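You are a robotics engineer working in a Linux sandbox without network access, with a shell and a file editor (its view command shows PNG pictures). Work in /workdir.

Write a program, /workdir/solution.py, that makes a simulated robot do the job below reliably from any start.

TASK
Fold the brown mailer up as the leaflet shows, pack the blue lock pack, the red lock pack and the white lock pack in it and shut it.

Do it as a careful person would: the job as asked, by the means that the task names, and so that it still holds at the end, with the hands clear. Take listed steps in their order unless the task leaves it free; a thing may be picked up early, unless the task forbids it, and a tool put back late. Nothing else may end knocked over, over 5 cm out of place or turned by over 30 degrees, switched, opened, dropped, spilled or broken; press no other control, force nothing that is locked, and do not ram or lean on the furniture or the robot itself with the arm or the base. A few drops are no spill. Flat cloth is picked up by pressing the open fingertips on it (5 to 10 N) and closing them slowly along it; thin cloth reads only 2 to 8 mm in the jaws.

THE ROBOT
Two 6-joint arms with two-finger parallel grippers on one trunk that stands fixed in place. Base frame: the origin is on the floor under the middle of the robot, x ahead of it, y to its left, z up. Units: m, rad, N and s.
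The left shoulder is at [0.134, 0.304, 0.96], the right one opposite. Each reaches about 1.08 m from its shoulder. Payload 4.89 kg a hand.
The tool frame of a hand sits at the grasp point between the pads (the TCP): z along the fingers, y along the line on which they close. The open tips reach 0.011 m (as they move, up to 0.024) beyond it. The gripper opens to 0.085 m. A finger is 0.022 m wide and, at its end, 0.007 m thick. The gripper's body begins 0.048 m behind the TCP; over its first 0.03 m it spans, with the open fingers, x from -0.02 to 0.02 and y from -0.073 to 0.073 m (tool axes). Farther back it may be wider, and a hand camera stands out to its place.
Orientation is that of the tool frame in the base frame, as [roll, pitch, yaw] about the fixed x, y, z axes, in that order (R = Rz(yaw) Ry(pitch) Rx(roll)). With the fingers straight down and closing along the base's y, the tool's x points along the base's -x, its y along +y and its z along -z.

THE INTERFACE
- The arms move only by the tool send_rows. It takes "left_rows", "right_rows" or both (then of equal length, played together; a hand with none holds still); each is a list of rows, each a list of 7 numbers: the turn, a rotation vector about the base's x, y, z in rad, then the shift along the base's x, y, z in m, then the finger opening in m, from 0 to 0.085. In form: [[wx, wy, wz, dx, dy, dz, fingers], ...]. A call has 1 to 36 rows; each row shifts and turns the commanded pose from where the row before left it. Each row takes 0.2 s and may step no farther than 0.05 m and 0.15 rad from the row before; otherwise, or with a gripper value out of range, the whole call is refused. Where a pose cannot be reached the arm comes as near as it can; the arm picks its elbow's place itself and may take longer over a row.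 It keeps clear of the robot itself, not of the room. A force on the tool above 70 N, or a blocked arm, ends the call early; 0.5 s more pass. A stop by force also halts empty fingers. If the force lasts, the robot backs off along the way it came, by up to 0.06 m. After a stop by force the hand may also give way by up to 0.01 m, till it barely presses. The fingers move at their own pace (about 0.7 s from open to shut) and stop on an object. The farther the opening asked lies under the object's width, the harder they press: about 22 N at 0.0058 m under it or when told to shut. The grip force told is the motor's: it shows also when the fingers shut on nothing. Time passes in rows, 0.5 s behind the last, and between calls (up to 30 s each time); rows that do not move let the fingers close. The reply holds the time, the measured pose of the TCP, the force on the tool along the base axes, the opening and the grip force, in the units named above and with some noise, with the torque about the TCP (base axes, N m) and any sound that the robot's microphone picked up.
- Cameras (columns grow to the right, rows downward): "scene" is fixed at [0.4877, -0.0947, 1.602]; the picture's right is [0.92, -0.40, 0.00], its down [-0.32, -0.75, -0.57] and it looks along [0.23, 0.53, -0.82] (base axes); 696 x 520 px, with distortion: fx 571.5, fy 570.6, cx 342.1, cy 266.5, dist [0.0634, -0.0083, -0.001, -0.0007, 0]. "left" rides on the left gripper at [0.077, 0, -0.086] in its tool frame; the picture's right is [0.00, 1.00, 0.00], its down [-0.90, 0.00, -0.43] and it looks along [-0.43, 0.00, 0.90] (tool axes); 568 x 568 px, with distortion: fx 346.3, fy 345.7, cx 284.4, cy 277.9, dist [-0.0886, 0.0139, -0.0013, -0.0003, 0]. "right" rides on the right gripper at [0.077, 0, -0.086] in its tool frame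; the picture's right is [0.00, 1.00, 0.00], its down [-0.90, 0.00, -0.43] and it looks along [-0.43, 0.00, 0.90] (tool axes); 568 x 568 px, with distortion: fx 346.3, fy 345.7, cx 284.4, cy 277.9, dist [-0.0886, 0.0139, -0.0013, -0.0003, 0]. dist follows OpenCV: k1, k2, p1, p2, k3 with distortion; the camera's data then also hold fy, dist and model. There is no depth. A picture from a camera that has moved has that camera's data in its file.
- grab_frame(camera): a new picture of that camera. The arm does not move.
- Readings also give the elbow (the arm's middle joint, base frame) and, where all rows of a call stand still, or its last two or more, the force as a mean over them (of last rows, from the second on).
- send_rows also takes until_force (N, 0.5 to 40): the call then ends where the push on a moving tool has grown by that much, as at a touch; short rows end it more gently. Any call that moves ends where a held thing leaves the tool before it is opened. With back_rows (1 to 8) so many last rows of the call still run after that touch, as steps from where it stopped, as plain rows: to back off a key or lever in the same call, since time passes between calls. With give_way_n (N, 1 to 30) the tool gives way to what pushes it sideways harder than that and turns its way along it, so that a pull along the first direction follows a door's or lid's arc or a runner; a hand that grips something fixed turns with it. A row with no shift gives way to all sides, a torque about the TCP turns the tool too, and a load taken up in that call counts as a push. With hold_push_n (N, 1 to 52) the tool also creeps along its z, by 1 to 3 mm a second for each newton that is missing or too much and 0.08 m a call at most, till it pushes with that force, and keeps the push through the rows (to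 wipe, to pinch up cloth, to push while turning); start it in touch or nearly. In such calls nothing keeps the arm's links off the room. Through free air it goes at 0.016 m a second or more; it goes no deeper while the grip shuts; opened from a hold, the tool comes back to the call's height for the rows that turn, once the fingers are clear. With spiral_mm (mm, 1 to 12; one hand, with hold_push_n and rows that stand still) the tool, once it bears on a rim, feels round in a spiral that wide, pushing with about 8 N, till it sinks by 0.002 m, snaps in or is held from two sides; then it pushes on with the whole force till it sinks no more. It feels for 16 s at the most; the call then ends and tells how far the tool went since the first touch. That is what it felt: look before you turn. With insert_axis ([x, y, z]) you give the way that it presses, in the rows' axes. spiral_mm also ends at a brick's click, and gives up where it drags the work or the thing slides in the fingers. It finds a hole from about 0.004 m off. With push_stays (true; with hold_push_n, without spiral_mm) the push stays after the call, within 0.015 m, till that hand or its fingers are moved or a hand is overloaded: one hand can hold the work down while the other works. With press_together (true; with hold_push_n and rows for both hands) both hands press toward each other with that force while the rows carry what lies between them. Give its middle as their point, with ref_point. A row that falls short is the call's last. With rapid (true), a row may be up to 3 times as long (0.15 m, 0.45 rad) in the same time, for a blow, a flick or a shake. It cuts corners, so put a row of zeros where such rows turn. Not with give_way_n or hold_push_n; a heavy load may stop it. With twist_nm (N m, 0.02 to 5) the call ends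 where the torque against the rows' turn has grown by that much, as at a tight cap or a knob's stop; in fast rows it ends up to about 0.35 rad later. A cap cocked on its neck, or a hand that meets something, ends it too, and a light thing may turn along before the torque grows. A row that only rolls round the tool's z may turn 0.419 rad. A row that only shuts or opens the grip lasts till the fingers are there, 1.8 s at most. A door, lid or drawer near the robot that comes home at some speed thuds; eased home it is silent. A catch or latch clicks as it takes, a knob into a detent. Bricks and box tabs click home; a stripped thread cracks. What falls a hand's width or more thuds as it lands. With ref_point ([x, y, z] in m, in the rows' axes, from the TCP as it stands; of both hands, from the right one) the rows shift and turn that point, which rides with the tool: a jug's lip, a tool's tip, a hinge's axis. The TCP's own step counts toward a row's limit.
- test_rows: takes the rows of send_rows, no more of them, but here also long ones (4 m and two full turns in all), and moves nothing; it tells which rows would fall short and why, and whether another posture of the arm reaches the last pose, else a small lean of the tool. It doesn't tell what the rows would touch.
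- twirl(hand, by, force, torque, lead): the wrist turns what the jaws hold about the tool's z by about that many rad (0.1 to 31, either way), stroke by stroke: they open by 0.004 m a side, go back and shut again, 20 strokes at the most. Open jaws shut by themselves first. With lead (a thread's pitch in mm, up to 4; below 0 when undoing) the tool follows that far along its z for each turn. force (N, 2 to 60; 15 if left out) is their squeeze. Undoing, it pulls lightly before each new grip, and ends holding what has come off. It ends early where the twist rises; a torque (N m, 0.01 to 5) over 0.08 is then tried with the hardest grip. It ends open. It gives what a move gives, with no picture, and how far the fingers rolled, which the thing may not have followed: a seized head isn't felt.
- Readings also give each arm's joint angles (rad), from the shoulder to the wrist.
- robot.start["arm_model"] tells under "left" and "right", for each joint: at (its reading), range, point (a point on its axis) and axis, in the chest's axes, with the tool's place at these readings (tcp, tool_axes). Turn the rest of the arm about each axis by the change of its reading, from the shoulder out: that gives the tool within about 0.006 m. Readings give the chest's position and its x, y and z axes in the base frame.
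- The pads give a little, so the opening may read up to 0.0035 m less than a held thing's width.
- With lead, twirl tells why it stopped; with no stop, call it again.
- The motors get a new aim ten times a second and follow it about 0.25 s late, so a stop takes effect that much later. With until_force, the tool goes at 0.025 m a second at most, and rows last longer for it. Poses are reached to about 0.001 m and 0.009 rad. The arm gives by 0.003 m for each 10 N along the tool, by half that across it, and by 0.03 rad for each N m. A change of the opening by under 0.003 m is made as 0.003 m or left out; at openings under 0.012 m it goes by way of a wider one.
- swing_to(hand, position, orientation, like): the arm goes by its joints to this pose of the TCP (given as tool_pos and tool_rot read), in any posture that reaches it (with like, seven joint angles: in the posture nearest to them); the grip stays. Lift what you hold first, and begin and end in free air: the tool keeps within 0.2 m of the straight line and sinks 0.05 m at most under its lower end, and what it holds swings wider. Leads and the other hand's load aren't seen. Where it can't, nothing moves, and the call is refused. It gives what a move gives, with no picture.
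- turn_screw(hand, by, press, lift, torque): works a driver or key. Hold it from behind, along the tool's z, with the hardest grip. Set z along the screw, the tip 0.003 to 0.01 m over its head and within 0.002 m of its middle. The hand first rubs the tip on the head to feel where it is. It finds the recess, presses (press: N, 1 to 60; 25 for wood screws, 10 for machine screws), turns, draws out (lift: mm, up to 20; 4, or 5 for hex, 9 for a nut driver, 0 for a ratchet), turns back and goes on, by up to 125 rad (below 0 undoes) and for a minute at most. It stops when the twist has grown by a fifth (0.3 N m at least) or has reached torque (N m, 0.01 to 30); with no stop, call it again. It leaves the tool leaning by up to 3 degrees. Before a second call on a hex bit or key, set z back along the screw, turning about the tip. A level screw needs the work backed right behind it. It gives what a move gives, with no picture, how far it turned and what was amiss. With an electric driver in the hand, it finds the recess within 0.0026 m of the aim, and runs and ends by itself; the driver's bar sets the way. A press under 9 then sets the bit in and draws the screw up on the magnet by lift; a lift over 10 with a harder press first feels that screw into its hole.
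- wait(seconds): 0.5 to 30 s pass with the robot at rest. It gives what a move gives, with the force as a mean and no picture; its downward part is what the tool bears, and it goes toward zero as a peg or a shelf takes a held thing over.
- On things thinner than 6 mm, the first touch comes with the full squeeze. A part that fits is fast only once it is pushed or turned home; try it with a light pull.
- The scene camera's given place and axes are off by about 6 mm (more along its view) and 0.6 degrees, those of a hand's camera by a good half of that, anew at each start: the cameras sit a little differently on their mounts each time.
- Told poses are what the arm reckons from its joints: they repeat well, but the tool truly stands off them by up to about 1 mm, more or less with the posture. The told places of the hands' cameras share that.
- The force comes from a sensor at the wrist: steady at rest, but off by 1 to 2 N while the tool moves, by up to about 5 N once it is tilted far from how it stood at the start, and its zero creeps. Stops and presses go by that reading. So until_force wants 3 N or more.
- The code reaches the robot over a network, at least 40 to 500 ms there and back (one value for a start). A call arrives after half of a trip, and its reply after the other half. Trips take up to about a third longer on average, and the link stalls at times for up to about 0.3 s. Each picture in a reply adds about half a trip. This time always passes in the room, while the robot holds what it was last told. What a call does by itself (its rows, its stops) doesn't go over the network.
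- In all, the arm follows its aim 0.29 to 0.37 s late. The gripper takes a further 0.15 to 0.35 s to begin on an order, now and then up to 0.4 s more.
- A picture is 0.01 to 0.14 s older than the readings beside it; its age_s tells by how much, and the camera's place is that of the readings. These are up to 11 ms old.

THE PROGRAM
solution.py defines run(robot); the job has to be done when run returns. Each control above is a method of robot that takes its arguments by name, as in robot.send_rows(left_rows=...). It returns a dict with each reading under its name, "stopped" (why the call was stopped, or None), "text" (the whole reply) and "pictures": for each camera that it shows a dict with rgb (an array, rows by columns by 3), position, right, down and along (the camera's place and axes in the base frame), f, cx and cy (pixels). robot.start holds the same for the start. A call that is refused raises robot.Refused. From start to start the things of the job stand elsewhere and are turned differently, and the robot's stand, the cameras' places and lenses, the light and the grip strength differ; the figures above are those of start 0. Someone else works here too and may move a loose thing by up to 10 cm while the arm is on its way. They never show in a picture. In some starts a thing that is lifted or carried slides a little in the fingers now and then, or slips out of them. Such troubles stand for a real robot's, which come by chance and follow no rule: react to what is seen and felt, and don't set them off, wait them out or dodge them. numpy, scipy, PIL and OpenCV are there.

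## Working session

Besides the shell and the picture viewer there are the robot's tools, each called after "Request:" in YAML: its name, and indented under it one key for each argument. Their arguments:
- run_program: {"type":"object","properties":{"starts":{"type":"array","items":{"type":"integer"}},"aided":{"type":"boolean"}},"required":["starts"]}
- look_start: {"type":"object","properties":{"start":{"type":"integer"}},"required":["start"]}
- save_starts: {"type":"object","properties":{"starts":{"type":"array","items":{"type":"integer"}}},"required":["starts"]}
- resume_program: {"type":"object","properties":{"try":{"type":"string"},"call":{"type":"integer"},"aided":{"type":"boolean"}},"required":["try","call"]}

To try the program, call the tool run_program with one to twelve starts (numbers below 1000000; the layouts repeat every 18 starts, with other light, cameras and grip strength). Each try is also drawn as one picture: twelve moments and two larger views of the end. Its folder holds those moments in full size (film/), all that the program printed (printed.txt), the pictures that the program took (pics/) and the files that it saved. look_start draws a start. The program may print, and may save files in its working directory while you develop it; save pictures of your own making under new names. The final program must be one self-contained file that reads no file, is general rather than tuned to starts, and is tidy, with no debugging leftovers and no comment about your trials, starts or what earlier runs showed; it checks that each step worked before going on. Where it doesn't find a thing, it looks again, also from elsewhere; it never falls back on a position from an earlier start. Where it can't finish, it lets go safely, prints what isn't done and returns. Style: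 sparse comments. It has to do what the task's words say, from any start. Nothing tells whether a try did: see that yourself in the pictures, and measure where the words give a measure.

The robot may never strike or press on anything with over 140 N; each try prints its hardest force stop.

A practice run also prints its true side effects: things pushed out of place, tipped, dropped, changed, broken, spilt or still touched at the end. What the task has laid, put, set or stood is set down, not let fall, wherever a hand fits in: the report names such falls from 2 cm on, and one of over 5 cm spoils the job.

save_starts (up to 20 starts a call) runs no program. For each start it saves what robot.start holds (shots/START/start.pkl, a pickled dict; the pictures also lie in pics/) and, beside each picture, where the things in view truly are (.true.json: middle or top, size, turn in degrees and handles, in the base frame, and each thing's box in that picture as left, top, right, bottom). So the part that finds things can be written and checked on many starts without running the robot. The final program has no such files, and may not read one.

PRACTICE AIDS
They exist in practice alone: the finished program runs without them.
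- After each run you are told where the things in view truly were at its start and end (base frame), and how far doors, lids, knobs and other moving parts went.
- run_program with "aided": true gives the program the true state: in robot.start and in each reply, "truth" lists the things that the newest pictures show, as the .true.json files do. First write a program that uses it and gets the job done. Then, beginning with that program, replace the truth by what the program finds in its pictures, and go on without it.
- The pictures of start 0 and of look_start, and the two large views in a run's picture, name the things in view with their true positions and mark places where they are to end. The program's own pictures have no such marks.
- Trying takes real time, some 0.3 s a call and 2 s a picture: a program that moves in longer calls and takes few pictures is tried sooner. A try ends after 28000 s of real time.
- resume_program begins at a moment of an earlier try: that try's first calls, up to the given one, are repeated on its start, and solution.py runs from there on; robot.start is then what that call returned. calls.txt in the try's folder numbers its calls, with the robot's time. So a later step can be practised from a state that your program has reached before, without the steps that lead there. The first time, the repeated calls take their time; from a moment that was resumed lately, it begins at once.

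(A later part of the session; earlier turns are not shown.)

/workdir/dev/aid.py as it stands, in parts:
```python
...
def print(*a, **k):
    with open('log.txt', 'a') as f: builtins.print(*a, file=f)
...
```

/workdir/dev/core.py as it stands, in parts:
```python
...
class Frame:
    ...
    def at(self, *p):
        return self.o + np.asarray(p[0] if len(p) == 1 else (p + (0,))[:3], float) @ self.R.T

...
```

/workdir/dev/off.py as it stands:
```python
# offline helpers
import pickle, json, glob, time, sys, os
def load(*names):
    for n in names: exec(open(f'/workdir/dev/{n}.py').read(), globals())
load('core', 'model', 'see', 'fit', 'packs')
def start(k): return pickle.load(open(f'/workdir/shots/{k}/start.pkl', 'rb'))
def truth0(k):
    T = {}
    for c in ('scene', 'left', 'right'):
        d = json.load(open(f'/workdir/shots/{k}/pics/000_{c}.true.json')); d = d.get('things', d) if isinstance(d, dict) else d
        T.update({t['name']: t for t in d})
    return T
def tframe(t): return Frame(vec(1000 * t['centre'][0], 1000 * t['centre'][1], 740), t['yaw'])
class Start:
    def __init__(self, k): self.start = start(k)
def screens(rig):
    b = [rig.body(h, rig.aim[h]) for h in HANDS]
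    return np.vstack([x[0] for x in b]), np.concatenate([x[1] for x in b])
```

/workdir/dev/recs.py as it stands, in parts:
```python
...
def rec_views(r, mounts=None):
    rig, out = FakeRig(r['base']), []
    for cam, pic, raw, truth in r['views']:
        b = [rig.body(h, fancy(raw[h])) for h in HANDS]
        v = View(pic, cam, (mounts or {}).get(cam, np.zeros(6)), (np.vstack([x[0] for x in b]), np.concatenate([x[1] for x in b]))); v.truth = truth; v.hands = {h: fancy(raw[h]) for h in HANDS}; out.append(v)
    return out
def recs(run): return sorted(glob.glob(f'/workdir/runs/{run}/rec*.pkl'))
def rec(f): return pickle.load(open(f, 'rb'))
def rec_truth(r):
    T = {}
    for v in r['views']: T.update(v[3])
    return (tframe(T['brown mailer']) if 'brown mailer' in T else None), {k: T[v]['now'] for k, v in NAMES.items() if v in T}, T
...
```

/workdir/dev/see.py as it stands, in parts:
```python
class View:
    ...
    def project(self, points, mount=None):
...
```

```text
truly, parts that move: brown mailer tuck flap turns from 90 (shut) to 0 (open) degrees: -0 at the start, -0 to -0 on the way, -0 at the end; brown mailer left lid wing turns from 90 (shut) to 0 (open) degrees: 0 at the start, 0 to 0 on the way, 0 at the end; brown mailer lid turns from 90 (shut) to 0 (open) degrees: -0 at the start, -0 to -0 on the way, -0 at the end; brown mailer right lid wing turns from 90 (shut) to 0 (open) degrees: 0 at the start, 0 to 0 on the way, 0 at the end; brown mailer left back ear turns from 90 (shut) to 0 (open) degrees: 0 at the start, 0 to 0 on the way, 0 at the end; brown mailer back wall turns from 90 (shut) to 0 (open) degrees: -0 at the start, -0 to -0 on the way, -0 at the end; brown mailer right back ear turns from 90 (shut) to 0 (open) degrees: 0 at the start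, 0 to 0 on the way, 0 at the end; brown mailer left inner wall turns from 90 (shut) to 0 (open) degrees: 0 at the start, 0 to 0 on the way, 0 at the end
FAILED could not move the blue pack out of the way move_aside blue 50

start 104: the program ran to its end; ended at 1343 s after 498 calls; force stops 0; side effects: none; picture: runs/051_start104/film.png
truly, at the start (base frame, m): brown mailer middle [0.789, -0.205, 0.741], turned -125.0 degrees; blue lock pack middle [1.005, -0.103, 0.751], turned 36.0 degrees; brown mailer inside top [0.792, -0.207, 0.743], turned -125.0 degrees; red lock pack middle [0.552, -0.335, 0.751], turned -66.0 degrees; white lock pack middle [0.692, -0.455, 0.751], turned 51.0 degrees; brown mailer right inner wall middle [0.695, -0.34, 0.741], turned to 0.0 degrees (shut 90.0, open 0.0); round metal liner middle [0.532, -0.595, 0.748], turned -135.0 degrees; brown mailer right wall top middle [0.71, -0.319, 0.741], turned to 0.0 degrees (shut 90.0, open 0.0); brown mailer right outer wall middle [0.725, -0.297, 0.741], turned to -0.0 degrees (shut 90.0, open 0.0); brown mailer right back ear middle [0.785, -0.33, 0.741], turned to 0.0 degrees (shut 90.0, open 0.0); black rotor middle [0.447, -0.496, 0.749], turned -123.0 degrees; brown mailer right front ear middle [0.673, -0.251, 0.741], turned to -0.0 degrees (shut 90.0, open 0.0); brown mailer right lid wing middle [0.85, -0.361, 0.741], turned to 0.0 degrees (shut 90.0, open 0.0); clear drum middle [0.45, -0.719, 0.78], turned -135.0 degrees; brown mailer back wall middle [0.846, -0.245, 0.741], turned to -0.0 degrees (shut 90.0, open 0.0); brown mailer front wall middle [0.732, -0.165, 0.741], turned to 0.0 degrees (shut 90.0, open 0.0)
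truly, at the end (base frame, m): brown mailer middle [0.728, -0.2, 0.741], turned -115.0 degrees; brown mailer left wall top middle [0.765, -0.123, 0.788], turned to 94.8 degrees (shut 90.0, open 0.0); brown mailer right wall top middle [0.692, -0.277, 0.788], turned to 93.9 degrees (shut 90.0, open 0.0); brown mailer lid middle [0.73, -0.2, 0.788], turned to 90.5 degrees (shut 90.0, open 0.0); brown mailer left lid wing middle [0.761, -0.133, 0.772], turned to 99.2 degrees (shut 90.0, open 0.0); brown mailer right lid wing middle [0.696, -0.269, 0.772], turned to 92.9 degrees (shut 90.0, open 0.0); brown mailer left outer wall middle [0.766, -0.12, 0.765], turned to 89.4 degrees (shut 90.0, open 0.0); brown mailer left inner wall middle [0.763, -0.126, 0.765], turned to 84.3 degrees (shut 90.0, open 0.0); brown mailer tuck flap middle [0.689, -0.181, 0.768], turned to 88.8 degrees (shut 90.0, open 0.0); brown mailer right front ear middle [0.667, -0.265, 0.764], turned to 89.3 degrees (shut 90.0, open 0.0); brown mailer right inner wall middle [0.693, -0.273, 0.765], turned to 85.2 degrees (shut 90.0, open 0.0); brown mailer front wall middle [0.686, -0.18, 0.765], turned to 89.5 degrees (shut 90.0, open 0.0); brown mailer right outer wall middle [0.69, -0.28, 0.765], turned to 89.4 degrees (shut 90.0, open 0.0); brown mailer back wall middle [0.77, -0.22, 0.765], turned to 89.8 degrees (shut 90.0, open 0.0); black rotor middle [0.447, -0.496, 0.749], turned -123.0 degrees; red lever ball middle [1.14, 0.034, 0.773], turned 45.0 degrees
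truly, parts that move: brown mailer right inner wall turns from 90 (shut) to 0 (open) degrees: 0 at the start, 0 to 109.1 on the way, 85.2 at the end; brown mailer right wall top turns from 90 (shut) to 0 (open) degrees: 0 at the start, 0 to 94.1 on the way, 93.9 at the end; brown mailer right outer wall turns from 90 (shut) to 0 (open) degrees: -0 at the start, -0 to 92.1 on the way, 89.4 at the end; brown mailer right back ear turns from 90 (shut) to 0 (open) degrees: 0 at the start, -71.9 to 160.4 on the way, 89.4 at the end; brown mailer right front ear turns from 90 (shut) to 0 (open) degrees: -0 at the start, -66 to 160.2 on the way, 89.3 at the end; brown mailer right lid wing turns from 90 (shut) to 0 (open) degrees: 0 at the start, 0 to 157.5 on the way, 92.9 at the end; brown mailer back wall turns from 90 (shut) to 0 (open) degrees: -0 at the start, -0 to 158.6 on the way, 89.8 at the end; brown mailer front wall turns from 90 (shut) to 0 (open) degrees: 0 at the start, 0 to 157.2 on the way, 89.5 at the end
DONE

start 92: the program ran to its end; ended at 1299 s after 470 calls; force stops 0; side effects: none; picture: runs/051_start92/film.png
truly, at the start (base frame, m): brown mailer middle [0.718, 0.323, 0.741], turned -89.0 degrees; blue lock pack middle [0.888, 0.533, 0.751], turned 10.0 degrees; brown mailer inside top [0.722, 0.323, 0.743], turned -89.0 degrees; red lock pack middle [0.863, 0.027, 0.751], turned -157.0 degrees; white lock pack middle [0.794, 0.117, 0.751], turned 163.0 degrees; black rotor middle [0.667, -0.085, 0.749], turned -78.0 degrees; white baffle ring middle [0.677, -0.22, 0.746], turned -90.0 degrees; brown mailer right inner wall middle [0.72, 0.158, 0.741], turned to 0.0 degrees (shut 90.0, open 0.0); round metal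 liner middle [0.797, -0.095, 0.748], turned -90.0 degrees; brown mailer right front ear middle [0.651, 0.217, 0.741], turned to -0.0 degrees (shut 90.0, open 0.0); brown mailer right wall top middle [0.72, 0.184, 0.741], turned to 0.0 degrees (shut 90.0, open 0.0); brown mailer left front ear middle [0.647, 0.426, 0.741], turned to -0.0 degrees (shut 90.0, open 0.0); brown mailer front wall middle [0.648, 0.322, 0.741], turned to 0.0 degrees (shut 90.0, open 0.0); brown mailer right outer wall middle [0.719, 0.211, 0.741], turned to -0.0 degrees (shut 90.0, open 0.0); clear drum middle [0.827, -0.24, 0.78], turned -90.0 degrees; brown mailer left outer wall middle [0.716, 0.435, 0.741], turned to -0.0 degrees (shut 90.0, open 0.0)
truly, at the end (base frame, m): brown mailer middle [0.641, 0.326, 0.741], turned -91.0 degrees; brown mailer inside top [0.645, 0.326, 0.743], turned -91.0 degrees; brown mailer right wall top middle [0.64, 0.241, 0.788], turned to 94.3 degrees (shut 90.0, open 0.0); brown mailer left wall top middle [0.642, 0.412, 0.788], turned to 94.5 degrees (shut 90.0, open 0.0); brown mailer lid middle [0.642, 0.326, 0.786], turned to 91.5 degrees (shut 90.0, open 0.0); brown mailer right lid wing middle [0.641, 0.251, 0.77], turned to 94.6 degrees (shut 90.0, open 0.0); brown mailer left lid wing middle [0.643, 0.401, 0.77], turned to 98.1 degrees (shut 90.0, open 0.0); brown mailer right inner wall middle [0.64, 0.245, 0.765], turned to 84.8 degrees (shut 90.0, open 0.0); brown mailer right outer wall middle [0.64, 0.238, 0.765], turned to 89.4 degrees (shut 90.0, open 0.0); brown mailer left inner wall middle [0.642, 0.408, 0.765], turned to 84.6 degrees (shut 90.0, open 0.0); brown mailer left outer wall middle [0.642, 0.415, 0.765], turned to 89.4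 degrees (shut 90.0, open 0.0); brown mailer right front ear middle [0.613, 0.242, 0.764], turned to 89.4 degrees (shut 90.0, open 0.0); brown mailer left front ear middle [0.615, 0.412, 0.764], turned to 89.3 degrees (shut 90.0, open 0.0); brown mailer front wall middle [0.594, 0.327, 0.765], turned to 89.3 degrees (shut 90.0, open 0.0); brown mailer tuck flap middle [0.597, 0.327, 0.764], turned to 87.9 degrees (shut 90.0, open 0.0); brown mailer back wall middle [0.687, 0.326, 0.765], turned to 91.1 degrees (shut 90.0, open 0.0)
truly, parts that move: brown mailer right inner wall turns from 90 (shut) to 0 (open) degrees: 0 at the start, 0 to 104.1 on the way, 84.8 at the end; brown mailer right front ear turns from 90 (shut) to 0 (open) degrees: -0 at the start, -67.1 to 161.6 on the way, 89.4 at the end; brown mailer right wall top turns from 90 (shut) to 0 (open) degrees: 0 at the start, 0 to 94.5 on the way, 94.3 at the end; brown mailer left front ear turns from 90 (shut) to 0 (open) degrees: -0 at the start, -67.1 to 157.1 on the way, 89.3 at the end; brown mailer front wall turns from 90 (shut) to 0 (open) degrees: 0 at the start, 0 to 157.2 on the way, 89.3 at the end; brown mailer right outer wall turns from 90 (shut) to 0 (open) degrees: -0 at the start, -0 to 91.8 on the way, 89.4 at the end; brown mailer left outer wall turns from 90 (shut) to 0 (open) degrees: -0 at the start, -0.1 to 90.7 on the way, 89.4 at the end; brown mailer right back ear turns from 90 (shut) to 0 (open) degrees: 0 at the start, -63.4 to 156.9 on the way, 89.7 at the end
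DONE

start 95: the program ran to its end; ended at 1189 s after 485 calls; force stops 0; side effects: none; picture: runs/051_start95/film.png
truly, at the start (base frame, m): brown mailer middle [0.72, 0.39, 0.741], turned -77.0 degrees; blue lock pack middle [0.803, 0.596, 0.751], turned 151.0 degrees; brown mailer inside top [0.724, 0.391, 0.743], turned -77.0 degrees; red lock pack middle [0.691, 0.117, 0.751], turned -94.0 degrees; white lock pack middle [0.862, 0.104, 0.751], turned 145.0 degrees; black rotor middle [0.667, -0.085, 0.749], turned -78.0 degrees; brown mailer left front ear middle [0.629, 0.476, 0.741], turned to -0.0 degrees (shut 90.0, open 0.0); brown mailer front wall middle [0.652, 0.374, 0.741], turned to 0.0 degrees (shut 90.0, open 0.0); brown mailer left wall top middle [0.688, 0.525, 0.741], turned to 0.0 degrees (shut 90.0, open 0.0); brown mailer left outer wall middle [0.694, 0.499, 0.741], turned to -0.0 degrees (shut 90.0, open 0.0); brown mailer left inner wall middle [0.682, 0.55, 0.741], turned to 0.0 degrees (shut 90.0, open 0.0); round metal liner middle [0.797, -0.095, 0.748], turned -90.0 degrees; white baffle ring middle [0.677, -0.22, 0.746], turned -90.0 degrees; brown mailer left back ear middle [0.763, 0.507, 0.741], turned to 0.0 degrees (shut 90.0, open 0.0); brown mailer right inner wall middle [0.758, 0.229, 0.741], turned to 0.0 degrees (shut 90.0, open 0.0); brown mailer right front ear middle [0.677, 0.272, 0.741], turned to -0.0 degrees (shut 90.0, open 0.0)
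truly, at the end (base frame, m): brown mailer middle [0.638, 0.35, 0.741], turned -92.0 degrees; brown mailer inside top [0.642, 0.35, 0.743], turned -92.0 degrees; brown mailer right wall top middle [0.634, 0.265, 0.788], turned to 93.8 degrees (shut 90.0, open 0.0); brown mailer left wall top middle [0.641, 0.435, 0.788], turned to 94.5 degrees (shut 90.0, open 0.0); brown mailer lid middle [0.638, 0.35, 0.786], turned to 91.5 degrees (shut 90.0, open 0.0); brown mailer right lid wing middle [0.635, 0.275, 0.77], turned to 97.2 degrees (shut 90.0, open 0.0); brown mailer left lid wing middle [0.641, 0.426, 0.77], turned to 92.8 degrees (shut 90.0, open 0.0); brown mailer right inner wall middle [0.634, 0.268, 0.765], turned to 85.3 degrees (shut 90.0, open 0.0); brown mailer right outer wall middle [0.634, 0.261, 0.765], turned to 89.4 degrees (shut 90.0, open 0.0); brown mailer left inner wall middle [0.641, 0.431, 0.765], turned to 84.6 degrees (shut 90.0, open 0.0); brown mailer right front ear middle [0.607, 0.266, 0.764], turned to 89.5 degrees (shut 90.0, open 0.0); brown mailer left outer wall middle [0.641, 0.438, 0.765], turned to 89.4 degrees (shut 90.0, open 0.0); brown mailer left front ear middle [0.614, 0.436, 0.764], turned to 89.3 degrees (shut 90.0, open 0.0); brown mailer front wall middle [0.591, 0.352, 0.765], turned to 89.3 degrees (shut 90.0, open 0.0); brown mailer tuck flap middle [0.594, 0.351, 0.764], turned to 87.9 degrees (shut 90.0, open 0.0); brown mailer back wall middle [0.684, 0.348, 0.765], turned to 91.1 degrees (shut 90.0, open 0.0)
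truly, parts that move: brown mailer left front ear turns from 90 (shut) to 0 (open) degrees: -0 at the start, -58.9 to 157.3 on the way, 89.3 at the end; brown mailer front wall turns from 90 (shut) to 0 (open) degrees: 0 at the start, 0 to 154.5 on the way, 89.3 at the end; brown mailer left wall top turns from 90 (shut) to 0 (open) degrees: 0 at the start, 0 to 99.5 on the way, 94.5 at the end; brown mailer left outer wall turns from 90 (shut) to 0 (open) degrees: -0 at the start, -0.1 to 90.6 on the way, 89.4 at the end; brown mailer left inner wall turns from 90 (shut) to 0 (open) degrees: 0 at the start, 0 to 109.5 on the way, 84.6 at the end; brown mailer left back ear turns from 90 (shut) to 0 (open) degrees: 0 at the start, -65.1 to 157.8 on the way, 89.4 at the end; brown mailer right inner wall turns from 90 (shut) to 0 (open) degrees: 0 at the start, 0 to 109.3 on the way, 85.3 at the end; brown mailer right front ear turns from 90 (shut) to 0 (open) degrees: -0 at the start, -58.9 to 160.9 on the way, 89.5 at the end
DONE

start 97: the program ran to its end; ended at 1154 s after 454 calls; force stops 0; side effects: none; picture: runs/051_start97/film.png
truly, at the start (base frame, m): brown mailer middle [0.708, 0.392, 0.741], turned -118.0 degrees; blue lock pack middle [0.904, 0.606, 0.751], turned -155.0 degrees; brown mailer inside top [0.711, 0.39, 0.743], turned -118.0 degrees; red lock pack middle [0.809, 0.154, 0.751], turned 105.0 degrees; white lock pack middle [0.793, 0.064, 0.751], turned -61.0 degrees; black rotor middle [0.667, -0.035, 0.749], turned -78.0 degrees; white baffle ring middle [0.677, -0.17, 0.746], turned -90.0 degrees; round metal liner middle [0.797, -0.045, 0.748], turned -90.0 degrees; brown mailer front wall middle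 [0.647, 0.426, 0.741], turned to 0.0 degrees (shut 90.0, open 0.0); brown mailer right front ear middle [0.598, 0.333, 0.741], turned to -0.0 degrees (shut 90.0, open 0.0); clear drum middle [0.827, -0.19, 0.78], turned -90.0 degrees; brown mailer left front ear middle [0.698, 0.517, 0.741], turned to -0.0 degrees (shut 90.0, open 0.0); brown mailer right inner wall middle [0.629, 0.247, 0.741], turned to 0.0 degrees (shut 90.0, open 0.0); brown mailer right wall top middle [0.642, 0.27, 0.741], turned to 0.0 degrees (shut 90.0, open 0.0); brown mailer right outer wall middle [0.654, 0.294, 0.741], turned to -0.0 degrees (shut 90.0, open 0.0); brown mailer right back ear middle [0.718, 0.268, 0.741], turned to 0.0 degrees (shut 90.0, open 0.0)
truly, at the end (base frame, m): brown mailer middle [0.634, 0.352, 0.741], turned -92.0 degrees; brown mailer inside top [0.638, 0.352, 0.743], turned -92.0 degrees; brown mailer right wall top middle [0.631, 0.267, 0.788], turned to 94.0 degrees (shut 90.0, open 0.0); brown mailer left wall top middle [0.637, 0.438, 0.788], turned to 94.5 degrees (shut 90.0, open 0.0); brown mailer lid middle [0.634, 0.352, 0.786], turned to 91.5 degrees (shut 90.0, open 0.0); brown mailer left lid wing middle [0.637, 0.428, 0.77], turned to 94.8 degrees (shut 90.0, open 0.0); brown mailer right lid wing middle [0.632, 0.277, 0.77], turned to 97.1 degrees (shut 90.0, open 0.0); brown mailer right inner wall middle [0.631, 0.271, 0.765], turned to 85.1 degrees (shut 90.0, open 0.0); brown mailer right outer wall middle [0.631, 0.264, 0.765], turned to 89.4 degrees (shut 90.0, open 0.0); brown mailer left inner wall middle [0.637, 0.434, 0.765], turned to 84.6 degrees (shut 90.0, open 0.0); brown mailer left outer wall middle [0.637, 0.441, 0.765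], turned to 89.4 degrees (shut 90.0, open 0.0); brown mailer left front ear middle [0.61, 0.438, 0.764], turned to 89.3 degrees (shut 90.0, open 0.0); brown mailer right front ear middle [0.604, 0.268, 0.764], turned to 89.3 degrees (shut 90.0, open 0.0); brown mailer front wall middle [0.587, 0.354, 0.765], turned to 89.3 degrees (shut 90.0, open 0.0); brown mailer tuck flap middle [0.59, 0.354, 0.764], turned to 87.9 degrees (shut 90.0, open 0.0); brown mailer back wall middle [0.68, 0.351, 0.765], turned to 91.2 degrees (shut 90.0, open 0.0)
truly, parts that move: brown mailer front wall turns from 90 (shut) to 0 (open) degrees: 0 at the start, 0 to 157.8 on the way, 89.3 at the end; brown mailer right front ear turns from 90 (shut) to 0 (open) degrees: -0 at the start, -69.6 to 159.4 on the way, 89.3 at the end; brown mailer left front ear turns from 90 (shut) to 0 (open) degrees: -0 at the start, -69.6 to 158.2 on the way, 89.3 at the end; brown mailer right inner wall turns from 90 (shut) to 0 (open) degrees: 0 at the start, 0 to 103.8 on the way, 85.1 at the end; brown mailer right wall top turns from 90 (shut) to 0 (open) degrees: 0 at the start, 0 to 94.1 on the way, 94 at the end; brown mailer right outer wall turns from 90 (shut) to 0 (open) degrees: -0 at the start, -0 to 90.8 on the way, 89.4 at the end; brown mailer right back ear turns from 90 (shut) to 0 (open) degrees: 0 at the start, -61 to 155.9 on the way, 89.3 at the end; brown mailer right lid wing turns from 90 (shut) to 0 (open) degrees: 0 at the start, 0 to 164.7 on the way, 97.1 at the end
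DONE

start 98: the program ran to its end; ended at 1282 s after 459 calls; force stops 0; side effects: none; picture: runs/051_start98/film.png
truly, at the start (base frame, m): brown mailer middle [0.698, 0.365, 0.741], turned -62.0 degrees; blue lock pack middle [0.77, 0.621, 0.751], turned -116.0 degrees; brown mailer inside top [0.702, 0.367, 0.743], turned -62.0 degrees; red lock pack middle [0.677, 0.097, 0.751], turned 90.0 degrees; white lock pack middle [0.846, 0.156, 0.751], turned -170.0 degrees; black rotor middle [0.667, 0.015, 0.749], turned -78.0 degrees; brown mailer left front ear middle [0.588, 0.424, 0.741], turned to -0.0 degrees (shut 90.0, open 0.0); brown mailer left inner wall middle [0.62, 0.51, 0.741], turned to 0.0 degrees (shut 90.0, open 0.0); brown mailer left wall top middle [0.632, 0.487, 0.741], turned to 0.0 degrees (shut 90.0, open 0.0); white baffle ring middle [0.677, -0.12, 0.746], turned -90.0 degrees; brown mailer left outer wall middle [0.645, 0.464, 0.741], turned to -0.0 degrees (shut 90.0, open 0.0); brown mailer front wall middle [0.637, 0.332, 0.741], turned to 0.0 degrees (shut 90.0, open 0.0); brown mailer right front ear middle [0.688, 0.24, 0.741], turned to -0.0 degrees (shut 90.0, open 0.0); brown mailer left back ear middle [0.709, 0.49, 0.741], turned to 0.0 degrees (shut 90.0, open 0.0); round metal liner middle [0.797, 0.005, 0.748], turned -90.0 degrees
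truly, at the end (base frame, m): brown mailer middle [0.638, 0.367, 0.741], turned -85.0 degrees; brown mailer left wall top middle [0.631, 0.452, 0.788], turned to 94.5 degrees (shut 90.0, open 0.0); brown mailer right wall top middle [0.645, 0.282, 0.788], turned to 93.9 degrees (shut 90.0, open 0.0); brown mailer lid middle [0.639, 0.367, 0.786], turned to 91.5 degrees (shut 90.0, open 0.0); brown mailer right lid wing middle [0.645, 0.292, 0.77], turned to 95.3 degrees (shut 90.0, open 0.0); brown mailer left lid wing middle [0.632, 0.443, 0.77], turned to 92.6 degrees (shut 90.0, open 0.0); brown mailer right inner wall middle [0.645, 0.286, 0.765], turned to 85.2 degrees (shut 90.0, open 0.0); brown mailer left outer wall middle [0.631, 0.455, 0.765], turned to 89.4 degrees (shut 90.0, open 0.0); brown mailer left inner wall middle [0.631, 0.448, 0.765], turned to 84.6 degrees (shut 90.0, open 0.0); brown mailer right front ear middle [0.618, 0.28, 0.764], turned to 89.9 degrees (shut 90.0, open 0.0); brown mailer right outer wall middle [0.645, 0.279, 0.765], turned to 89.4 degrees (shut 90.0, open 0.0); brown mailer left front ear middle [0.604, 0.449, 0.764], turned to 89.3 degrees (shut 90.0, open 0.0); brown mailer front wall middle [0.591, 0.363, 0.765], turned to 89.3 degrees (shut 90.0, open 0.0); brown mailer tuck flap middle [0.594, 0.363, 0.764], turned to 87.9 degrees (shut 90.0, open 0.0); brown mailer back wall middle [0.684, 0.371, 0.765], turned to 91.2 degrees (shut 90.0, open 0.0); black rotor middle [0.667, 0.015, 0.749], turned -78.0 degrees
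truly, parts that move: brown mailer left front ear turns from 90 (shut) to 0 (open) degrees: -0 at the start, -61.1 to 156.7 on the way, 89.3 at the end; brown mailer left inner wall turns from 90 (shut) to 0 (open) degrees: 0 at the start, 0 to 100.3 on the way, 84.6 at the end; brown mailer left wall top turns from 90 (shut) to 0 (open) degrees: 0 at the start, 0 to 99.2 on the way, 94.5 at the end; brown mailer left outer wall turns from 90 (shut) to 0 (open) degrees: -0 at the start, -0.1 to 90.7 on the way, 89.4 at the end; brown mailer front wall turns from 90 (shut) to 0 (open) degrees: 0 at the start, 0 to 155.1 on the way, 89.3 at the end; brown mailer right front ear turns from 90 (shut) to 0 (open) degrees: -0 at the start, -61.1 to 159.8 on the way, 89.9 at the end; brown mailer left back ear turns from 90 (shut) to 0 (open) degrees: 0 at the start, -59.5 to 160.6 on the way, 89.4 at the end; brown mailer right back ear turns from 90 (shut) to 0 (open) degrees: 0 at the start, -59.5 to 160.7 on the way, 90 at the end
DONE

start 99: the program ran to its end; ended at 1158 s after 478 calls; force stops 0; side effects: none; picture: runs/051_start99/film.png
truly, at the start (base frame, m): brown mailer middle [0.676, 0.362, 0.741], turned -111.0 degrees; blue lock pack middle [0.882, 0.507, 0.751], turned -107.0 degrees; brown mailer inside top [0.68, 0.361, 0.743], turned -111.0 degrees; red lock pack middle [0.8, 0.132, 0.751], turned 79.0 degrees; white lock pack middle [0.639, 0.108, 0.751], turned -134.0 degrees; black rotor middle [0.667, -0.035, 0.749], turned -78.0 degrees; brown mailer right inner wall middle [0.617, 0.208, 0.741], turned to 0.0 degrees (shut 90.0, open 0.0); brown mailer left front ear middle [0.65, 0.484, 0.741], turned to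 -0.0 degrees (shut 90.0, open 0.0); brown mailer front wall middle [0.611, 0.387, 0.741], turned to 0.0 degrees (shut 90.0, open 0.0); brown mailer right wall top middle [0.627, 0.233, 0.741], turned to -0.0 degrees (shut 90.0, open 0.0); white baffle ring middle [0.677, -0.17, 0.746], turned -90.0 degrees; round metal liner middle [0.797, -0.045, 0.748], turned -90.0 degrees; brown mailer right outer wall middle [0.636, 0.258, 0.741], turned to -0.0 degrees (shut 90.0, open 0.0); brown mailer right back ear middle [0.703, 0.24, 0.741], turned to 0.0 degrees (shut 90.0, open 0.0); brown mailer left outer wall middle [0.717, 0.467, 0.741], turned to -0.0 degrees (shut 90.0, open 0.0); brown mailer left wall top middle [0.726, 0.492, 0.741], turned to 0.0 degrees (shut 90.0, open 0.0)
truly, at the end (base frame, m): brown mailer middle [0.637, 0.366, 0.741], turned -89.0 degrees; brown mailer inside top [0.641, 0.366, 0.743], turned -89.0 degrees; brown mailer right wall top middle [0.638, 0.28, 0.788], turned to 93.7 degrees (shut 90.0, open 0.0); brown mailer left wall top middle [0.637, 0.451, 0.788], turned to 94.6 degrees (shut 90.0, open 0.0); brown mailer lid middle [0.638, 0.366, 0.786], turned to 91.5 degrees (shut 90.0, open 0.0); brown mailer left lid wing middle [0.637, 0.441, 0.77], turned to 95.0 degrees (shut 90.0, open 0.0); brown mailer right lid wing middle [0.639, 0.289, 0.77], turned to 92.1 degrees (shut 90.0, open 0.0); brown mailer right inner wall middle [0.638, 0.284, 0.765], turned to 85.4 degrees (shut 90.0, open 0.0); brown mailer left inner wall middle [0.637, 0.447, 0.765], turned to 84.5 degrees (shut 90.0, open 0.0); brown mailer right outer wall middle [0.638, 0.277, 0.765], turned to 89.4 degrees (shut 90.0, open 0.0); brown mailer left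 outer wall middle [0.637, 0.454, 0.765], turned to 89.4 degrees (shut 90.0, open 0.0); brown mailer right front ear middle [0.611, 0.28, 0.764], turned to 89.4 degrees (shut 90.0, open 0.0); brown mailer left front ear middle [0.61, 0.451, 0.764], turned to 89.4 degrees (shut 90.0, open 0.0); brown mailer front wall middle [0.591, 0.365, 0.765], turned to 89.3 degrees (shut 90.0, open 0.0); brown mailer tuck flap middle [0.594, 0.365, 0.764], turned to 87.9 degrees (shut 90.0, open 0.0); brown mailer back wall middle [0.684, 0.366, 0.765], turned to 91.1 degrees (shut 90.0, open 0.0)
truly, parts that move: brown mailer right inner wall turns from 90 (shut) to 0 (open) degrees: 0 at the start, 0 to 109 on the way, 85.4 at the end; brown mailer left front ear turns from 90 (shut) to 0 (open) degrees: -0 at the start, -64 to 157.9 on the way, 89.4 at the end; brown mailer front wall turns from 90 (shut) to 0 (open) degrees: 0 at the start, 0 to 156.1 on the way, 89.3 at the end; brown mailer right wall top turns from 90 (shut) to 0 (open) degrees: -0 at the start, -0 to 93.9 on the way, 93.7 at the end; brown mailer right outer wall turns from 90 (shut) to 0 (open) degrees: -0 at the start, -0 to 91.6 on the way, 89.4 at the end; brown mailer right back ear turns from 90 (shut) to 0 (open) degrees: 0 at the start, -52.9 to 160.2 on the way, 90 at the end; brown mailer left outer wall turns from 90 (shut) to 0 (open) degrees: -0 at the start, -0.1 to 90.6 on the way, 89.4 at the end; brown mailer left wall top turns from 90 (shut) to 0 (open) degrees: 0 at the start, 0 to 99.5 on the way, 94.6 at the end
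DONE

start 100: the program crashed; ended at 19 s after 9 calls; force stops 0; side effects: none; picture: runs/051_start100/film.png
truly, at the start (base frame, m): brown mailer middle [0.665, 0.336, 0.741], turned -101.0 degrees; blue lock pack middle [0.829, 0.575, 0.751], turned -55.0 degrees; brown mailer inside top [0.669, 0.335, 0.743], turned -101.0 degrees; red lock pack middle [0.794, 0.07, 0.751], turned 123.0 degrees; white lock pack middle [0.931, 0.016, 0.751], turned -49.0 degrees; black rotor middle [0.667, -0.085, 0.749], turned -78.0 degrees; white baffle ring middle [0.677, -0.22, 0.746], turned -90.0 degrees; round metal liner middle [0.797, -0.095, 0.748], turned -90.0 degrees; clear drum middle [0.827, -0.24, 0.78], turned -90.0 degrees; brown mailer right inner wall middle [0.634, 0.174, 0.741], turned to 0.0 degrees (shut 90.0, open 0.0); brown mailer left front ear middle [0.617, 0.452, 0.741], turned to -0.0 degrees (shut 90.0, open 0.0); brown mailer front wall middle [0.596, 0.349, 0.741], turned to 0.0 degrees (shut 90.0, open 0.0); brown mailer right wall top middle [0.639, 0.2, 0.741], turned to 0.0 degrees (shut 90.0, open 0.0); brown mailer right outer wall middle [0.644, 0.226, 0.741], turned to -0.0 degrees (shut 90.0, open 0.0); brown mailer right back ear middle [0.712, 0.221, 0.741], turned to 0.0 degrees (shut 90.0, open 0.0); brown mailer left outer wall middle [0.686, 0.446, 0.741], turned to -0.0 degrees (shut 90.0, open 0.0)
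truly, at the end (base frame, m): brown mailer middle [0.665, 0.336, 0.741], turned -101.0 degrees; blue lock pack middle [0.829, 0.575, 0.751], turned -55.0 degrees; brown mailer inside top [0.669, 0.335, 0.743], turned -101.0 degrees; white lock pack middle [0.931, 0.016, 0.751], turned -49.0 degrees; brown mailer left lid wing middle [0.819, 0.402, 0.741], turned to 0.0 degrees (shut 90.0, open 0.0); brown mailer left back ear middle [0.752, 0.426, 0.741], turned to 0.0 degrees (shut 90.0, open 0.0); brown mailer left inner wall middle [0.696, 0.498, 0.741], turned to 0.0 degrees (shut 90.0, open 0.0); leaflet middle [1.046, 0.34, 0.873], turned -90.0 degrees; brown mailer left wall top middle [0.691, 0.473, 0.741], turned to 0.0 degrees (shut 90.0, open 0.0); brown mailer left outer wall middle [0.686, 0.446, 0.741], turned to -0.0 degrees (shut 90.0, open 0.0); red lever ball middle [0.782, 0.78, 0.773], turned 90.0 degrees; pivot pin middle [0.729, 0.782, 0.77], turned 90.0 degrees; brown mailer lid middle [0.801, 0.31, 0.741], turned to -0.0 degrees (shut 90.0, open 0.0); brown mailer tuck flap middle [0.864, 0.298, 0.741], turned to -0.0 degrees (shut 90.0, open 0.0); brown mailer back wall middle [0.734, 0.323, 0.741], turned to -0.0 degrees (shut 90.0, open 0.0); leaflet middle [1.041, 0.825, 0.873], turned -90.0 degrees
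truly, parts that move: brown mailer right inner wall turns from 90 (shut) to 0 (open) degrees: 0 at the start, 0 to 0 on the way, 0 at the end; brown mailer left front ear turns from 90 (shut) to 0 (open) degrees: -0 at the start, -0 to -0 on the way, -0 at the end; brown mailer front wall turns from 90 (shut) to 0 (open) degrees: 0 at the start, 0 to 0 on the way, 0 at the end; brown mailer right wall top turns from 90 (shut) to 0 (open) degrees: 0 at the start, 0 to 0 on the way, 0 at the end; brown mailer right outer wall turns from 90 (shut) to 0 (open) degrees: -0 at the start, -0 to -0 on the way, -0 at the end; brown mailer right back ear turns from 90 (shut) to 0 (open) degrees: 0 at the start, 0 to 0 on the way, 0 at the end; brown mailer left outer wall turns from 90 (shut) to 0 (open) degrees: -0 at the start, -0 to -0 on the way, -0 at the end; brown mailer right lid wing turns from 90 (shut) to 0 (open) degrees: 0 at the start, 0 to 0 on the way, 0 at the end
Traceback (most recent call last):
  File "solution.py", line 1825, in calibrate
    try: return Job.calibrate(self)
                ~~~~~~~~~~~~~^^^^^^
  File "solution.py", line 1159, in calibrate
    M, views = self.find_mailer([{}]).M, []
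               ~~~~~~~~~~~~~~~~^^^^^^
  File "solution.py", line 1083, in find_mailer
    raise Trouble('the mailer was not found')
<run_path>.Trouble: the mailer was not found

During handling of the above exception, another exception occurred:

Traceback (most recent call last):
  File "solution.py", line 1892, in run
    try: job.survey(); job.work(); builtins.print('DONE')
         ~~~~~~~~~~^^
  File "solution.py", line 1830, in survey
    Job.survey(self); self.record('packs', self.snaps[-10:]); self.keep()
    ~~~~~~~~~~^^^^^^
  File "solution.py", line 1176, in survey
    rig, views = self.rig, self.calibrate()
                           ~~~~~~~~~~~~~~^^
  File "solution.py", line 1828, in calibrate
    print('calibrate', len(self.snaps), round(settle.q, 2), round(self.rig.bench, 1), M and self.M and np.round(M.local(self.M.o)[:2], 1))
                                              ^^^^^^^^
AttributeError: 'function' object has no attribute 'q'

start 105: the program ran to its end; ended at 1120 s after 441 calls; force stops 0; side effects: none; picture: runs/051_start105/film.png
truly, at the start (base frame, m): brown mailer middle [0.691, 0.405, 0.741], turned -89.0 degrees; blue lock pack middle [0.782, 0.668, 0.751], turned 137.0 degrees; brown mailer inside top [0.695, 0.405, 0.743], turned -89.0 degrees; red lock pack middle [0.793, 0.066, 0.751], turned -29.0 degrees; white lock pack middle [0.859, 0.17, 0.751], turned -157.0 degrees; black rotor middle [0.667, -0.035, 0.749], turned -78.0 degrees; white baffle ring middle [0.677, -0.17, 0.746], turned -90.0 degrees; round metal liner middle [0.797, -0.045, 0.748], turned -90.0 degrees; brown mailer right inner wall middle [0.695, 0.24, 0.741], turned to 0.0 degrees (shut 90.0, open 0.0); brown mailer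 left front ear middle [0.62, 0.508, 0.741], turned to -0.0 degrees (shut 90.0, open 0.0); brown mailer front wall middle [0.622, 0.403, 0.741], turned to 0.0 degrees (shut 90.0, open 0.0); brown mailer right wall top middle [0.695, 0.266, 0.741], turned to 0.0 degrees (shut 90.0, open 0.0); brown mailer right front ear middle [0.625, 0.299, 0.741], turned to -0.0 degrees (shut 90.0, open 0.0); brown mailer right outer wall middle [0.694, 0.293, 0.741], turned to -0.0 degrees (shut 90.0, open 0.0); brown mailer left outer wall middle [0.689, 0.517, 0.741], turned to -0.0 degrees (shut 90.0, open 0.0); brown mailer left wall top middle [0.688, 0.544, 0.741], turned to 0.0 degrees (shut 90.0, open 0.0)
truly, at the end (base frame, m): brown mailer middle [0.634, 0.367, 0.741], turned -86.0 degrees; brown mailer inside top [0.638, 0.367, 0.743], turned -86.0 degrees; brown mailer left wall top middle [0.628, 0.452, 0.788], turned to 94.5 degrees (shut 90.0, open 0.0); brown mailer right wall top middle [0.639, 0.282, 0.788], turned to 93.7 degrees (shut 90.0, open 0.0); brown mailer left lid wing middle [0.629, 0.443, 0.77], turned to 95.0 degrees (shut 90.0, open 0.0); brown mailer lid middle [0.634, 0.367, 0.786], turned to 91.4 degrees (shut 90.0, open 0.0); brown mailer right lid wing middle [0.639, 0.292, 0.77], turned to 96.6 degrees (shut 90.0, open 0.0); brown mailer left inner wall middle [0.628, 0.448, 0.765], turned to 84.6 degrees (shut 90.0, open 0.0); brown mailer left outer wall middle [0.627, 0.455, 0.765], turned to 89.4 degrees (shut 90.0, open 0.0); brown mailer right inner wall middle [0.639, 0.286, 0.765], turned to 85.4 degrees (shut 90.0, open 0.0); brown mailer right outer wall middle [0.64, 0.279, 0.765], turned to 89.4 degrees (shut 90.0, open 0.0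); brown mailer left front ear middle [0.601, 0.45, 0.764], turned to 89.3 degrees (shut 90.0, open 0.0); brown mailer right front ear middle [0.612, 0.28, 0.764], turned to 89.4 degrees (shut 90.0, open 0.0); brown mailer tuck flap middle [0.59, 0.364, 0.764], turned to 88.0 degrees (shut 90.0, open 0.0); brown mailer front wall middle [0.587, 0.364, 0.765], turned to 89.3 degrees (shut 90.0, open 0.0); brown mailer back wall middle [0.679, 0.37, 0.765], turned to 91.1 degrees (shut 90.0, open 0.0)
truly, parts that move: brown mailer right inner wall turns from 90 (shut) to 0 (open) degrees: 0 at the start, 0 to 109.6 on the way, 85.4 at the end; brown mailer left front ear turns from 90 (shut) to 0 (open) degrees: -0 at the start, -67.2 to 157.4 on the way, 89.3 at the end; brown mailer front wall turns from 90 (shut) to 0 (open) degrees: 0 at the start, 0 to 157.1 on the way, 89.3 at the end; brown mailer right wall top turns from 90 (shut) to 0 (open) degrees: 0 at the start, 0 to 94 on the way, 93.7 at the end; brown mailer right front ear turns from 90 (shut) to 0 (open) degrees: -0 at the start, -67.2 to 160.3 on the way, 89.4 at the end; brown mailer right outer wall turns from 90 (shut) to 0 (open) degrees: -0 at the start, -0 to 91 on the way, 89.4 at the end; brown mailer left outer wall turns from 90 (shut) to 0 (open) degrees: -0 at the start, -0.1 to 90.7 on the way, 89.4 at the end; brown mailer left wall top turns from 90 (shut) to 0 (open) degrees: 0 at the start, 0 to 99.4 on the way, 94.5 at the end
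DONE

start 107: the program ran to its end; ended at 1080 s after 450 calls; force stops 0; side effects: none; picture: runs/051_start107/film.png
truly, at the start (base frame, m): brown mailer middle [0.68, 0.409, 0.741], turned -117.0 degrees; blue lock pack middle [0.815, 0.626, 0.751], turned -42.0 degrees; brown mailer inside top [0.684, 0.408, 0.743], turned -117.0 degrees; red lock pack middle [0.74, 0.155, 0.751], turned -113.0 degrees; white lock pack middle [0.838, 0.147, 0.751], turned 96.0 degrees; black rotor middle [0.667, 0.015, 0.749], turned -78.0 degrees; brown mailer right inner wall middle [0.606, 0.262, 0.741], turned to 0.0 degrees (shut 90.0, open 0.0); brown mailer right wall top middle [0.618, 0.285, 0.741], turned to 0.0 degrees (shut 90.0, open 0.0); white baffle ring middle [0.677, -0.12, 0.746], turned -90.0 degrees; brown mailer right outer wall middle [0.63, 0.309, 0.741], turned to -0.0 degrees (shut 90.0, open 0.0); brown mailer right back ear middle [0.694, 0.285, 0.741], turned to 0.0 degrees (shut 90.0, open 0.0); round metal liner middle [0.797, 0.005, 0.748], turned -90.0 degrees; brown mailer right front ear middle [0.572, 0.347, 0.741], turned to -0.0 degrees (shut 90.0, open 0.0); brown mailer right lid wing middle [0.762, 0.263, 0.741], turned to 0.0 degrees (shut 90.0, open 0.0); brown mailer front wall middle [0.618, 0.441, 0.741], turned to 0.0 degrees (shut 90.0, open 0.0); clear drum middle [0.827, -0.14, 0.78], turned -90.0 degrees
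truly, at the end (base frame, m): brown mailer middle [0.638, 0.351, 0.741], turned -90.0 degrees; brown mailer inside top [0.642, 0.351, 0.743], turned -90.0 degrees; brown mailer right wall top middle [0.637, 0.265, 0.788], turned to 93.9 degrees (shut 90.0, open 0.0); brown mailer left wall top middle [0.638, 0.436, 0.788], turned to 94.5 degrees (shut 90.0, open 0.0); brown mailer lid middle [0.639, 0.351, 0.786], turned to 91.5 degrees (shut 90.0, open 0.0); brown mailer right lid wing middle [0.638, 0.275, 0.77], turned to 95.1 degrees (shut 90.0, open 0.0); brown mailer left lid wing middle [0.639, 0.427, 0.77], turned to 92.5 degrees (shut 90.0, open 0.0); brown mailer right inner wall middle [0.637, 0.269, 0.765], turned to 85.2 degrees (shut 90.0, open 0.0); brown mailer right outer wall middle [0.637, 0.262, 0.765], turned to 89.4 degrees (shut 90.0, open 0.0); brown mailer right front ear middle [0.61, 0.266, 0.764], turned to 89.4 degrees (shut 90.0, open 0.0); brown mailer left inner wall middle [0.638, 0.432, 0.765], turned to 84.6 degrees (shut 90.0, open 0.0); brown mailer left outer wall middle [0.638, 0.439, 0.765], turned to 89.4 degrees (shut 90.0, open 0.0); brown mailer left front ear middle [0.611, 0.436, 0.764], turned to 89.3 degrees (shut 90.0, open 0.0); brown mailer tuck flap middle [0.594, 0.351, 0.764], turned to 87.9 degrees (shut 90.0, open 0.0); brown mailer front wall middle [0.591, 0.351, 0.765], turned to 89.3 degrees (shut 90.0, open 0.0); brown mailer back wall middle [0.684, 0.35, 0.765], turned to 91.2 degrees (shut 90.0, open 0.0)
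truly, parts that move: brown mailer right inner wall turns from 90 (shut) to 0 (open) degrees: 0 at the start, 0 to 109.3 on the way, 85.2 at the end; brown mailer right wall top turns from 90 (shut) to 0 (open) degrees: 0 at the start, 0 to 94 on the way, 93.9 at the end; brown mailer right outer wall turns from 90 (shut) to 0 (open) degrees: -0 at the start, -0 to 91.3 on the way, 89.4 at the end; brown mailer right back ear turns from 90 (shut) to 0 (open) degrees: 0 at the start, -62.2 to 160 on the way, 89.3 at the end; brown mailer right front ear turns from 90 (shut) to 0 (open) degrees: -0 at the start, -59.9 to 160.6 on the way, 89.4 at the end; brown mailer right lid wing turns from 90 (shut) to 0 (open) degrees: 0 at the start, 0 to 161.1 on the way, 95.1 at the end; brown mailer front wall turns from 90 (shut) to 0 (open) degrees: 0 at the start, 0 to 154.8 on the way, 89.3 at the end; brown mailer back wall turns from 90 (shut) to 0 (open) degrees: -0 at the start, -0 to 155.5 on the way, 91.2 at the end
DONE
```

```bash
cd /workdir/dev
R=/workdir/runs; cat $R/051_start103/log.txt | cut -c1-200; echo; tail -8 $R/051_start104/log.txt | cut -c1-220; echo; grep -H -v "^\[\|^calibrate\|^edge\|heard: click\|touch$\|touch $" $R/051_start{91,92,95,97,98,99,101,104,105,107}/log.txt | sed -e 's/.workdir.runs.051_start//; s/.log.txt//' | cut -c1-170 | head -50; ls $R/051_start100/pics
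```

```text
calibrate 9 0.95 740.2 [ 0.  -0.4]
edge 575.7 -134.98 [-402, -402, -322, -442, -382] 15 -1 1
   [29] blue PACK ERR [-10.  39.] 22.0 0
   [31] blue found 39 mm away
move the blue pack out of the way: the blue pack is out of reach
[40 t=119 r5] move_aside blue: B[ -0. 211.] 157 off(0,-0,-0) q[0.95] 
move the blue pack out of the way: there is no room for the blue pack
[44 t=128 r6] move_aside blue: B[ -0. 210.] 157 off(-0,0,-0) q[0.94] 
move the blue pack out of the way: there is no room for the blue pack
[46 t=128 r7] move_aside blue: B[ -0. 210.] 157 off(-0,0,0) q[0.93] 
move the blue pack out of the way: there is no room for the blue pack
[48 t=128 r8] move_aside blue: B[ -0. 210.] 157 off(-0,0,-0) q[0.94] 
move the blue pack out of the way: there is no room for the blue pack
[50 t=128 r9] move_aside blue: B[ -0. 210.] 157 off(0,0,0) q[0.94] 

[414 t=1124 r21] fold_wing 1 163: B[39. 74.] 17 off(-1,0,0) q[0.84] Rw=91
   [424] row 9 (right hand): touch; the commanded pose now 
[431 t=1170 r22] pack blue: B[39. 74.] 17 off(0,-0,0) q[0.8]  b[-39.   5.]
   [441] row 9 (right hand): touch; the commanded pose now 
[448 t=1216 r23] pack red: B[39. 74.] 17 off(-0,0,-0) q[0.78] Li=94 ERR Li=84+10 b[-52.   5.] r[-1.  6.]
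   [458] row 9 (right hand): touch; the commanded pose now 
[465 t=1261 r24] pack white: B[39. 74.] 17 off(-0,0,0) q[0.77] Ri=88 ERR Li=84+12 b[-52.   6.] r[-5.  6.] w[43.  4.]
[498 t=1342 r25] shut: B[39. 80.] 20 off(2,5,3) q[0.8] li=90 tu=91 true ba=90 li=90 tu=89

91:   [29] blue not sighted within 45 in 1 views
91:   [29] blue found 87 mm away
91:   [38] row 6 (left hand): touch; the commanded pose now l
91:   [53] row 6 (right hand): touch; the commanded pose now 
91:   [431] row 9 (left hand): touch; the commanded pose now l
91:   [448] row 9 (right hand): touch; the commanded pose now 
91:   [465] row 9 (right hand): touch; the commanded pose now 
92:   [35] row 6 (left hand): touch; the commanded pose now l
92:   [371] row 9 (left hand): touch; the commanded pose now l
92:   [388] row 9 (left hand): touch; the commanded pose now l
92:   [405] row 9 (left hand): touch; the commanded pose now l
95:   [35] row 6 (left hand): touch; the commanded pose now l
95:   [44] red not sighted within 45 in 1 views
95:   [44] red not sighted within 150 in 1 views
95:   [44] red not sighted within 480 in 1 views
95:move the red pack out of the way: the red pack is not in the fingers
95:   [60] red found 76 mm away
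95:   [68] row 6 (left hand): touch; the commanded pose now l
95:   [408] row 9 (left hand): touch; the commanded pose now l
95:   [425] row 9 (left hand): touch; the commanded pose now l
95:   [442] row 9 (left hand): touch; the commanded pose now l
97:   [379] row 9 (left hand): touch; the commanded pose now l
97:   [396] row 9 (left hand): touch; the commanded pose now l
97:   [413] row 9 (left hand): touch; the commanded pose now l
98:   [41] row 6 (left hand): touch; the commanded pose now l
98:   [384] row 9 (left hand): touch; the commanded pose now l
98:   [401] row 9 (left hand): touch; the commanded pose now l
98:   [418] row 9 (left hand): touch; the commanded pose now l
99:   [35] row 6 (left hand): touch; the commanded pose now l
99:   confirm [(0, 149), (0, 188), (17, 438)]
99:   [401] row 9 (left hand): touch; the commanded pose now l
99:   [418] row 9 (left hand): touch; the commanded pose now l
99:   [435] row 9 (left hand): touch; the commanded pose now l
101:   [35] row 6 (right hand): touch; the commanded pose now 
101:   [50] row 6 (right hand): touch; the commanded pose now 
101:   [413] row 9 (left hand): touch; the commanded pose now l
101:   [430] row 9 (right hand): touch; the commanded pose now 
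101:   [447] row 9 (right hand): touch; the commanded pose now 
104:move the blue pack out of the way: the blue pack is not in the fingers
104:   [41] blue found 97 mm away
104:   [49] row 6 (right hand): touch; the commanded pose now 
104:   [64] row 6 (right hand): touch; the commanded pose now 
104:   [424] row 9 (right hand): touch; the commanded pose now 
104:   [441] row 9 (right hand): touch; the commanded pose now 
104:   [458] row 9 (right hand): touch; the commanded pose now 
105:   confirm [(0, 140), (0, 187), (15, 421)]
105:   [362] row 9 (left hand): touch; the commanded pose now l
105:   [379] row 9 (left hand): touch; the commanded pose now l
105:   [396] row 9 (left hand): touch; the commanded pose now l
107:   [375] row 9 (left hand): touch; the commanded pose now l
000_left.json
000_left.png
000_right.json
000_right.png
000_scene.json
000_scene.png
004_scene.json
004_scene.png
006_left.json
006_left.png
009_left.json
009_left.png
011_left.json
011_left.png
```

```bash
cd /workdir/dev && export OMP_NUM_THREADS=1 OPENBLAS_NUM_THREADS=1; cat > v21.py <<'E'
exec(open('/workdir/dev/recs.py').read())
r=rec('/workdir/runs/051_start100/rec002.pkl'); V=rec_views(r); ims=[]
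for v in V[:4]:
    a=cv2.resize(v.picture['rgb'][...,::-1],(400,360)); m=cv2.resize((np.dstack([v.free*.3,v.bare,v.card])*255).astype(np.uint8),(400,360)); ims.append(np.vstack([a,m]))
    red, yellow = v.logs[..., 0] - v.logs[..., 1], v.logs[..., 1] - v.logs[..., 2]
    M=rec_truth(r)[0]; c=v.project(M.at(0,0)).astype(int); b=v.project(M.at(250,100)).astype(int)
    for n,p in (('card',c),('bench',b)):
        if 0<=p[1]<red.shape[0] and 0<=p[0]<red.shape[1]: print(v.camera,n,v.picture['rgb'][p[1],p[0]],red[p[1],p[0]].round(2),yellow[p[1],p[0]].round(2))
cv2.imwrite('m0.png',np.hstack(ims))
E
python3 v21.py
```

```text
scene card [ 99 106 111] -0.07 -0.04
scene bench [130 141 145] -0.08 -0.04
left bench [252 221 114] 0.12 0.64
```

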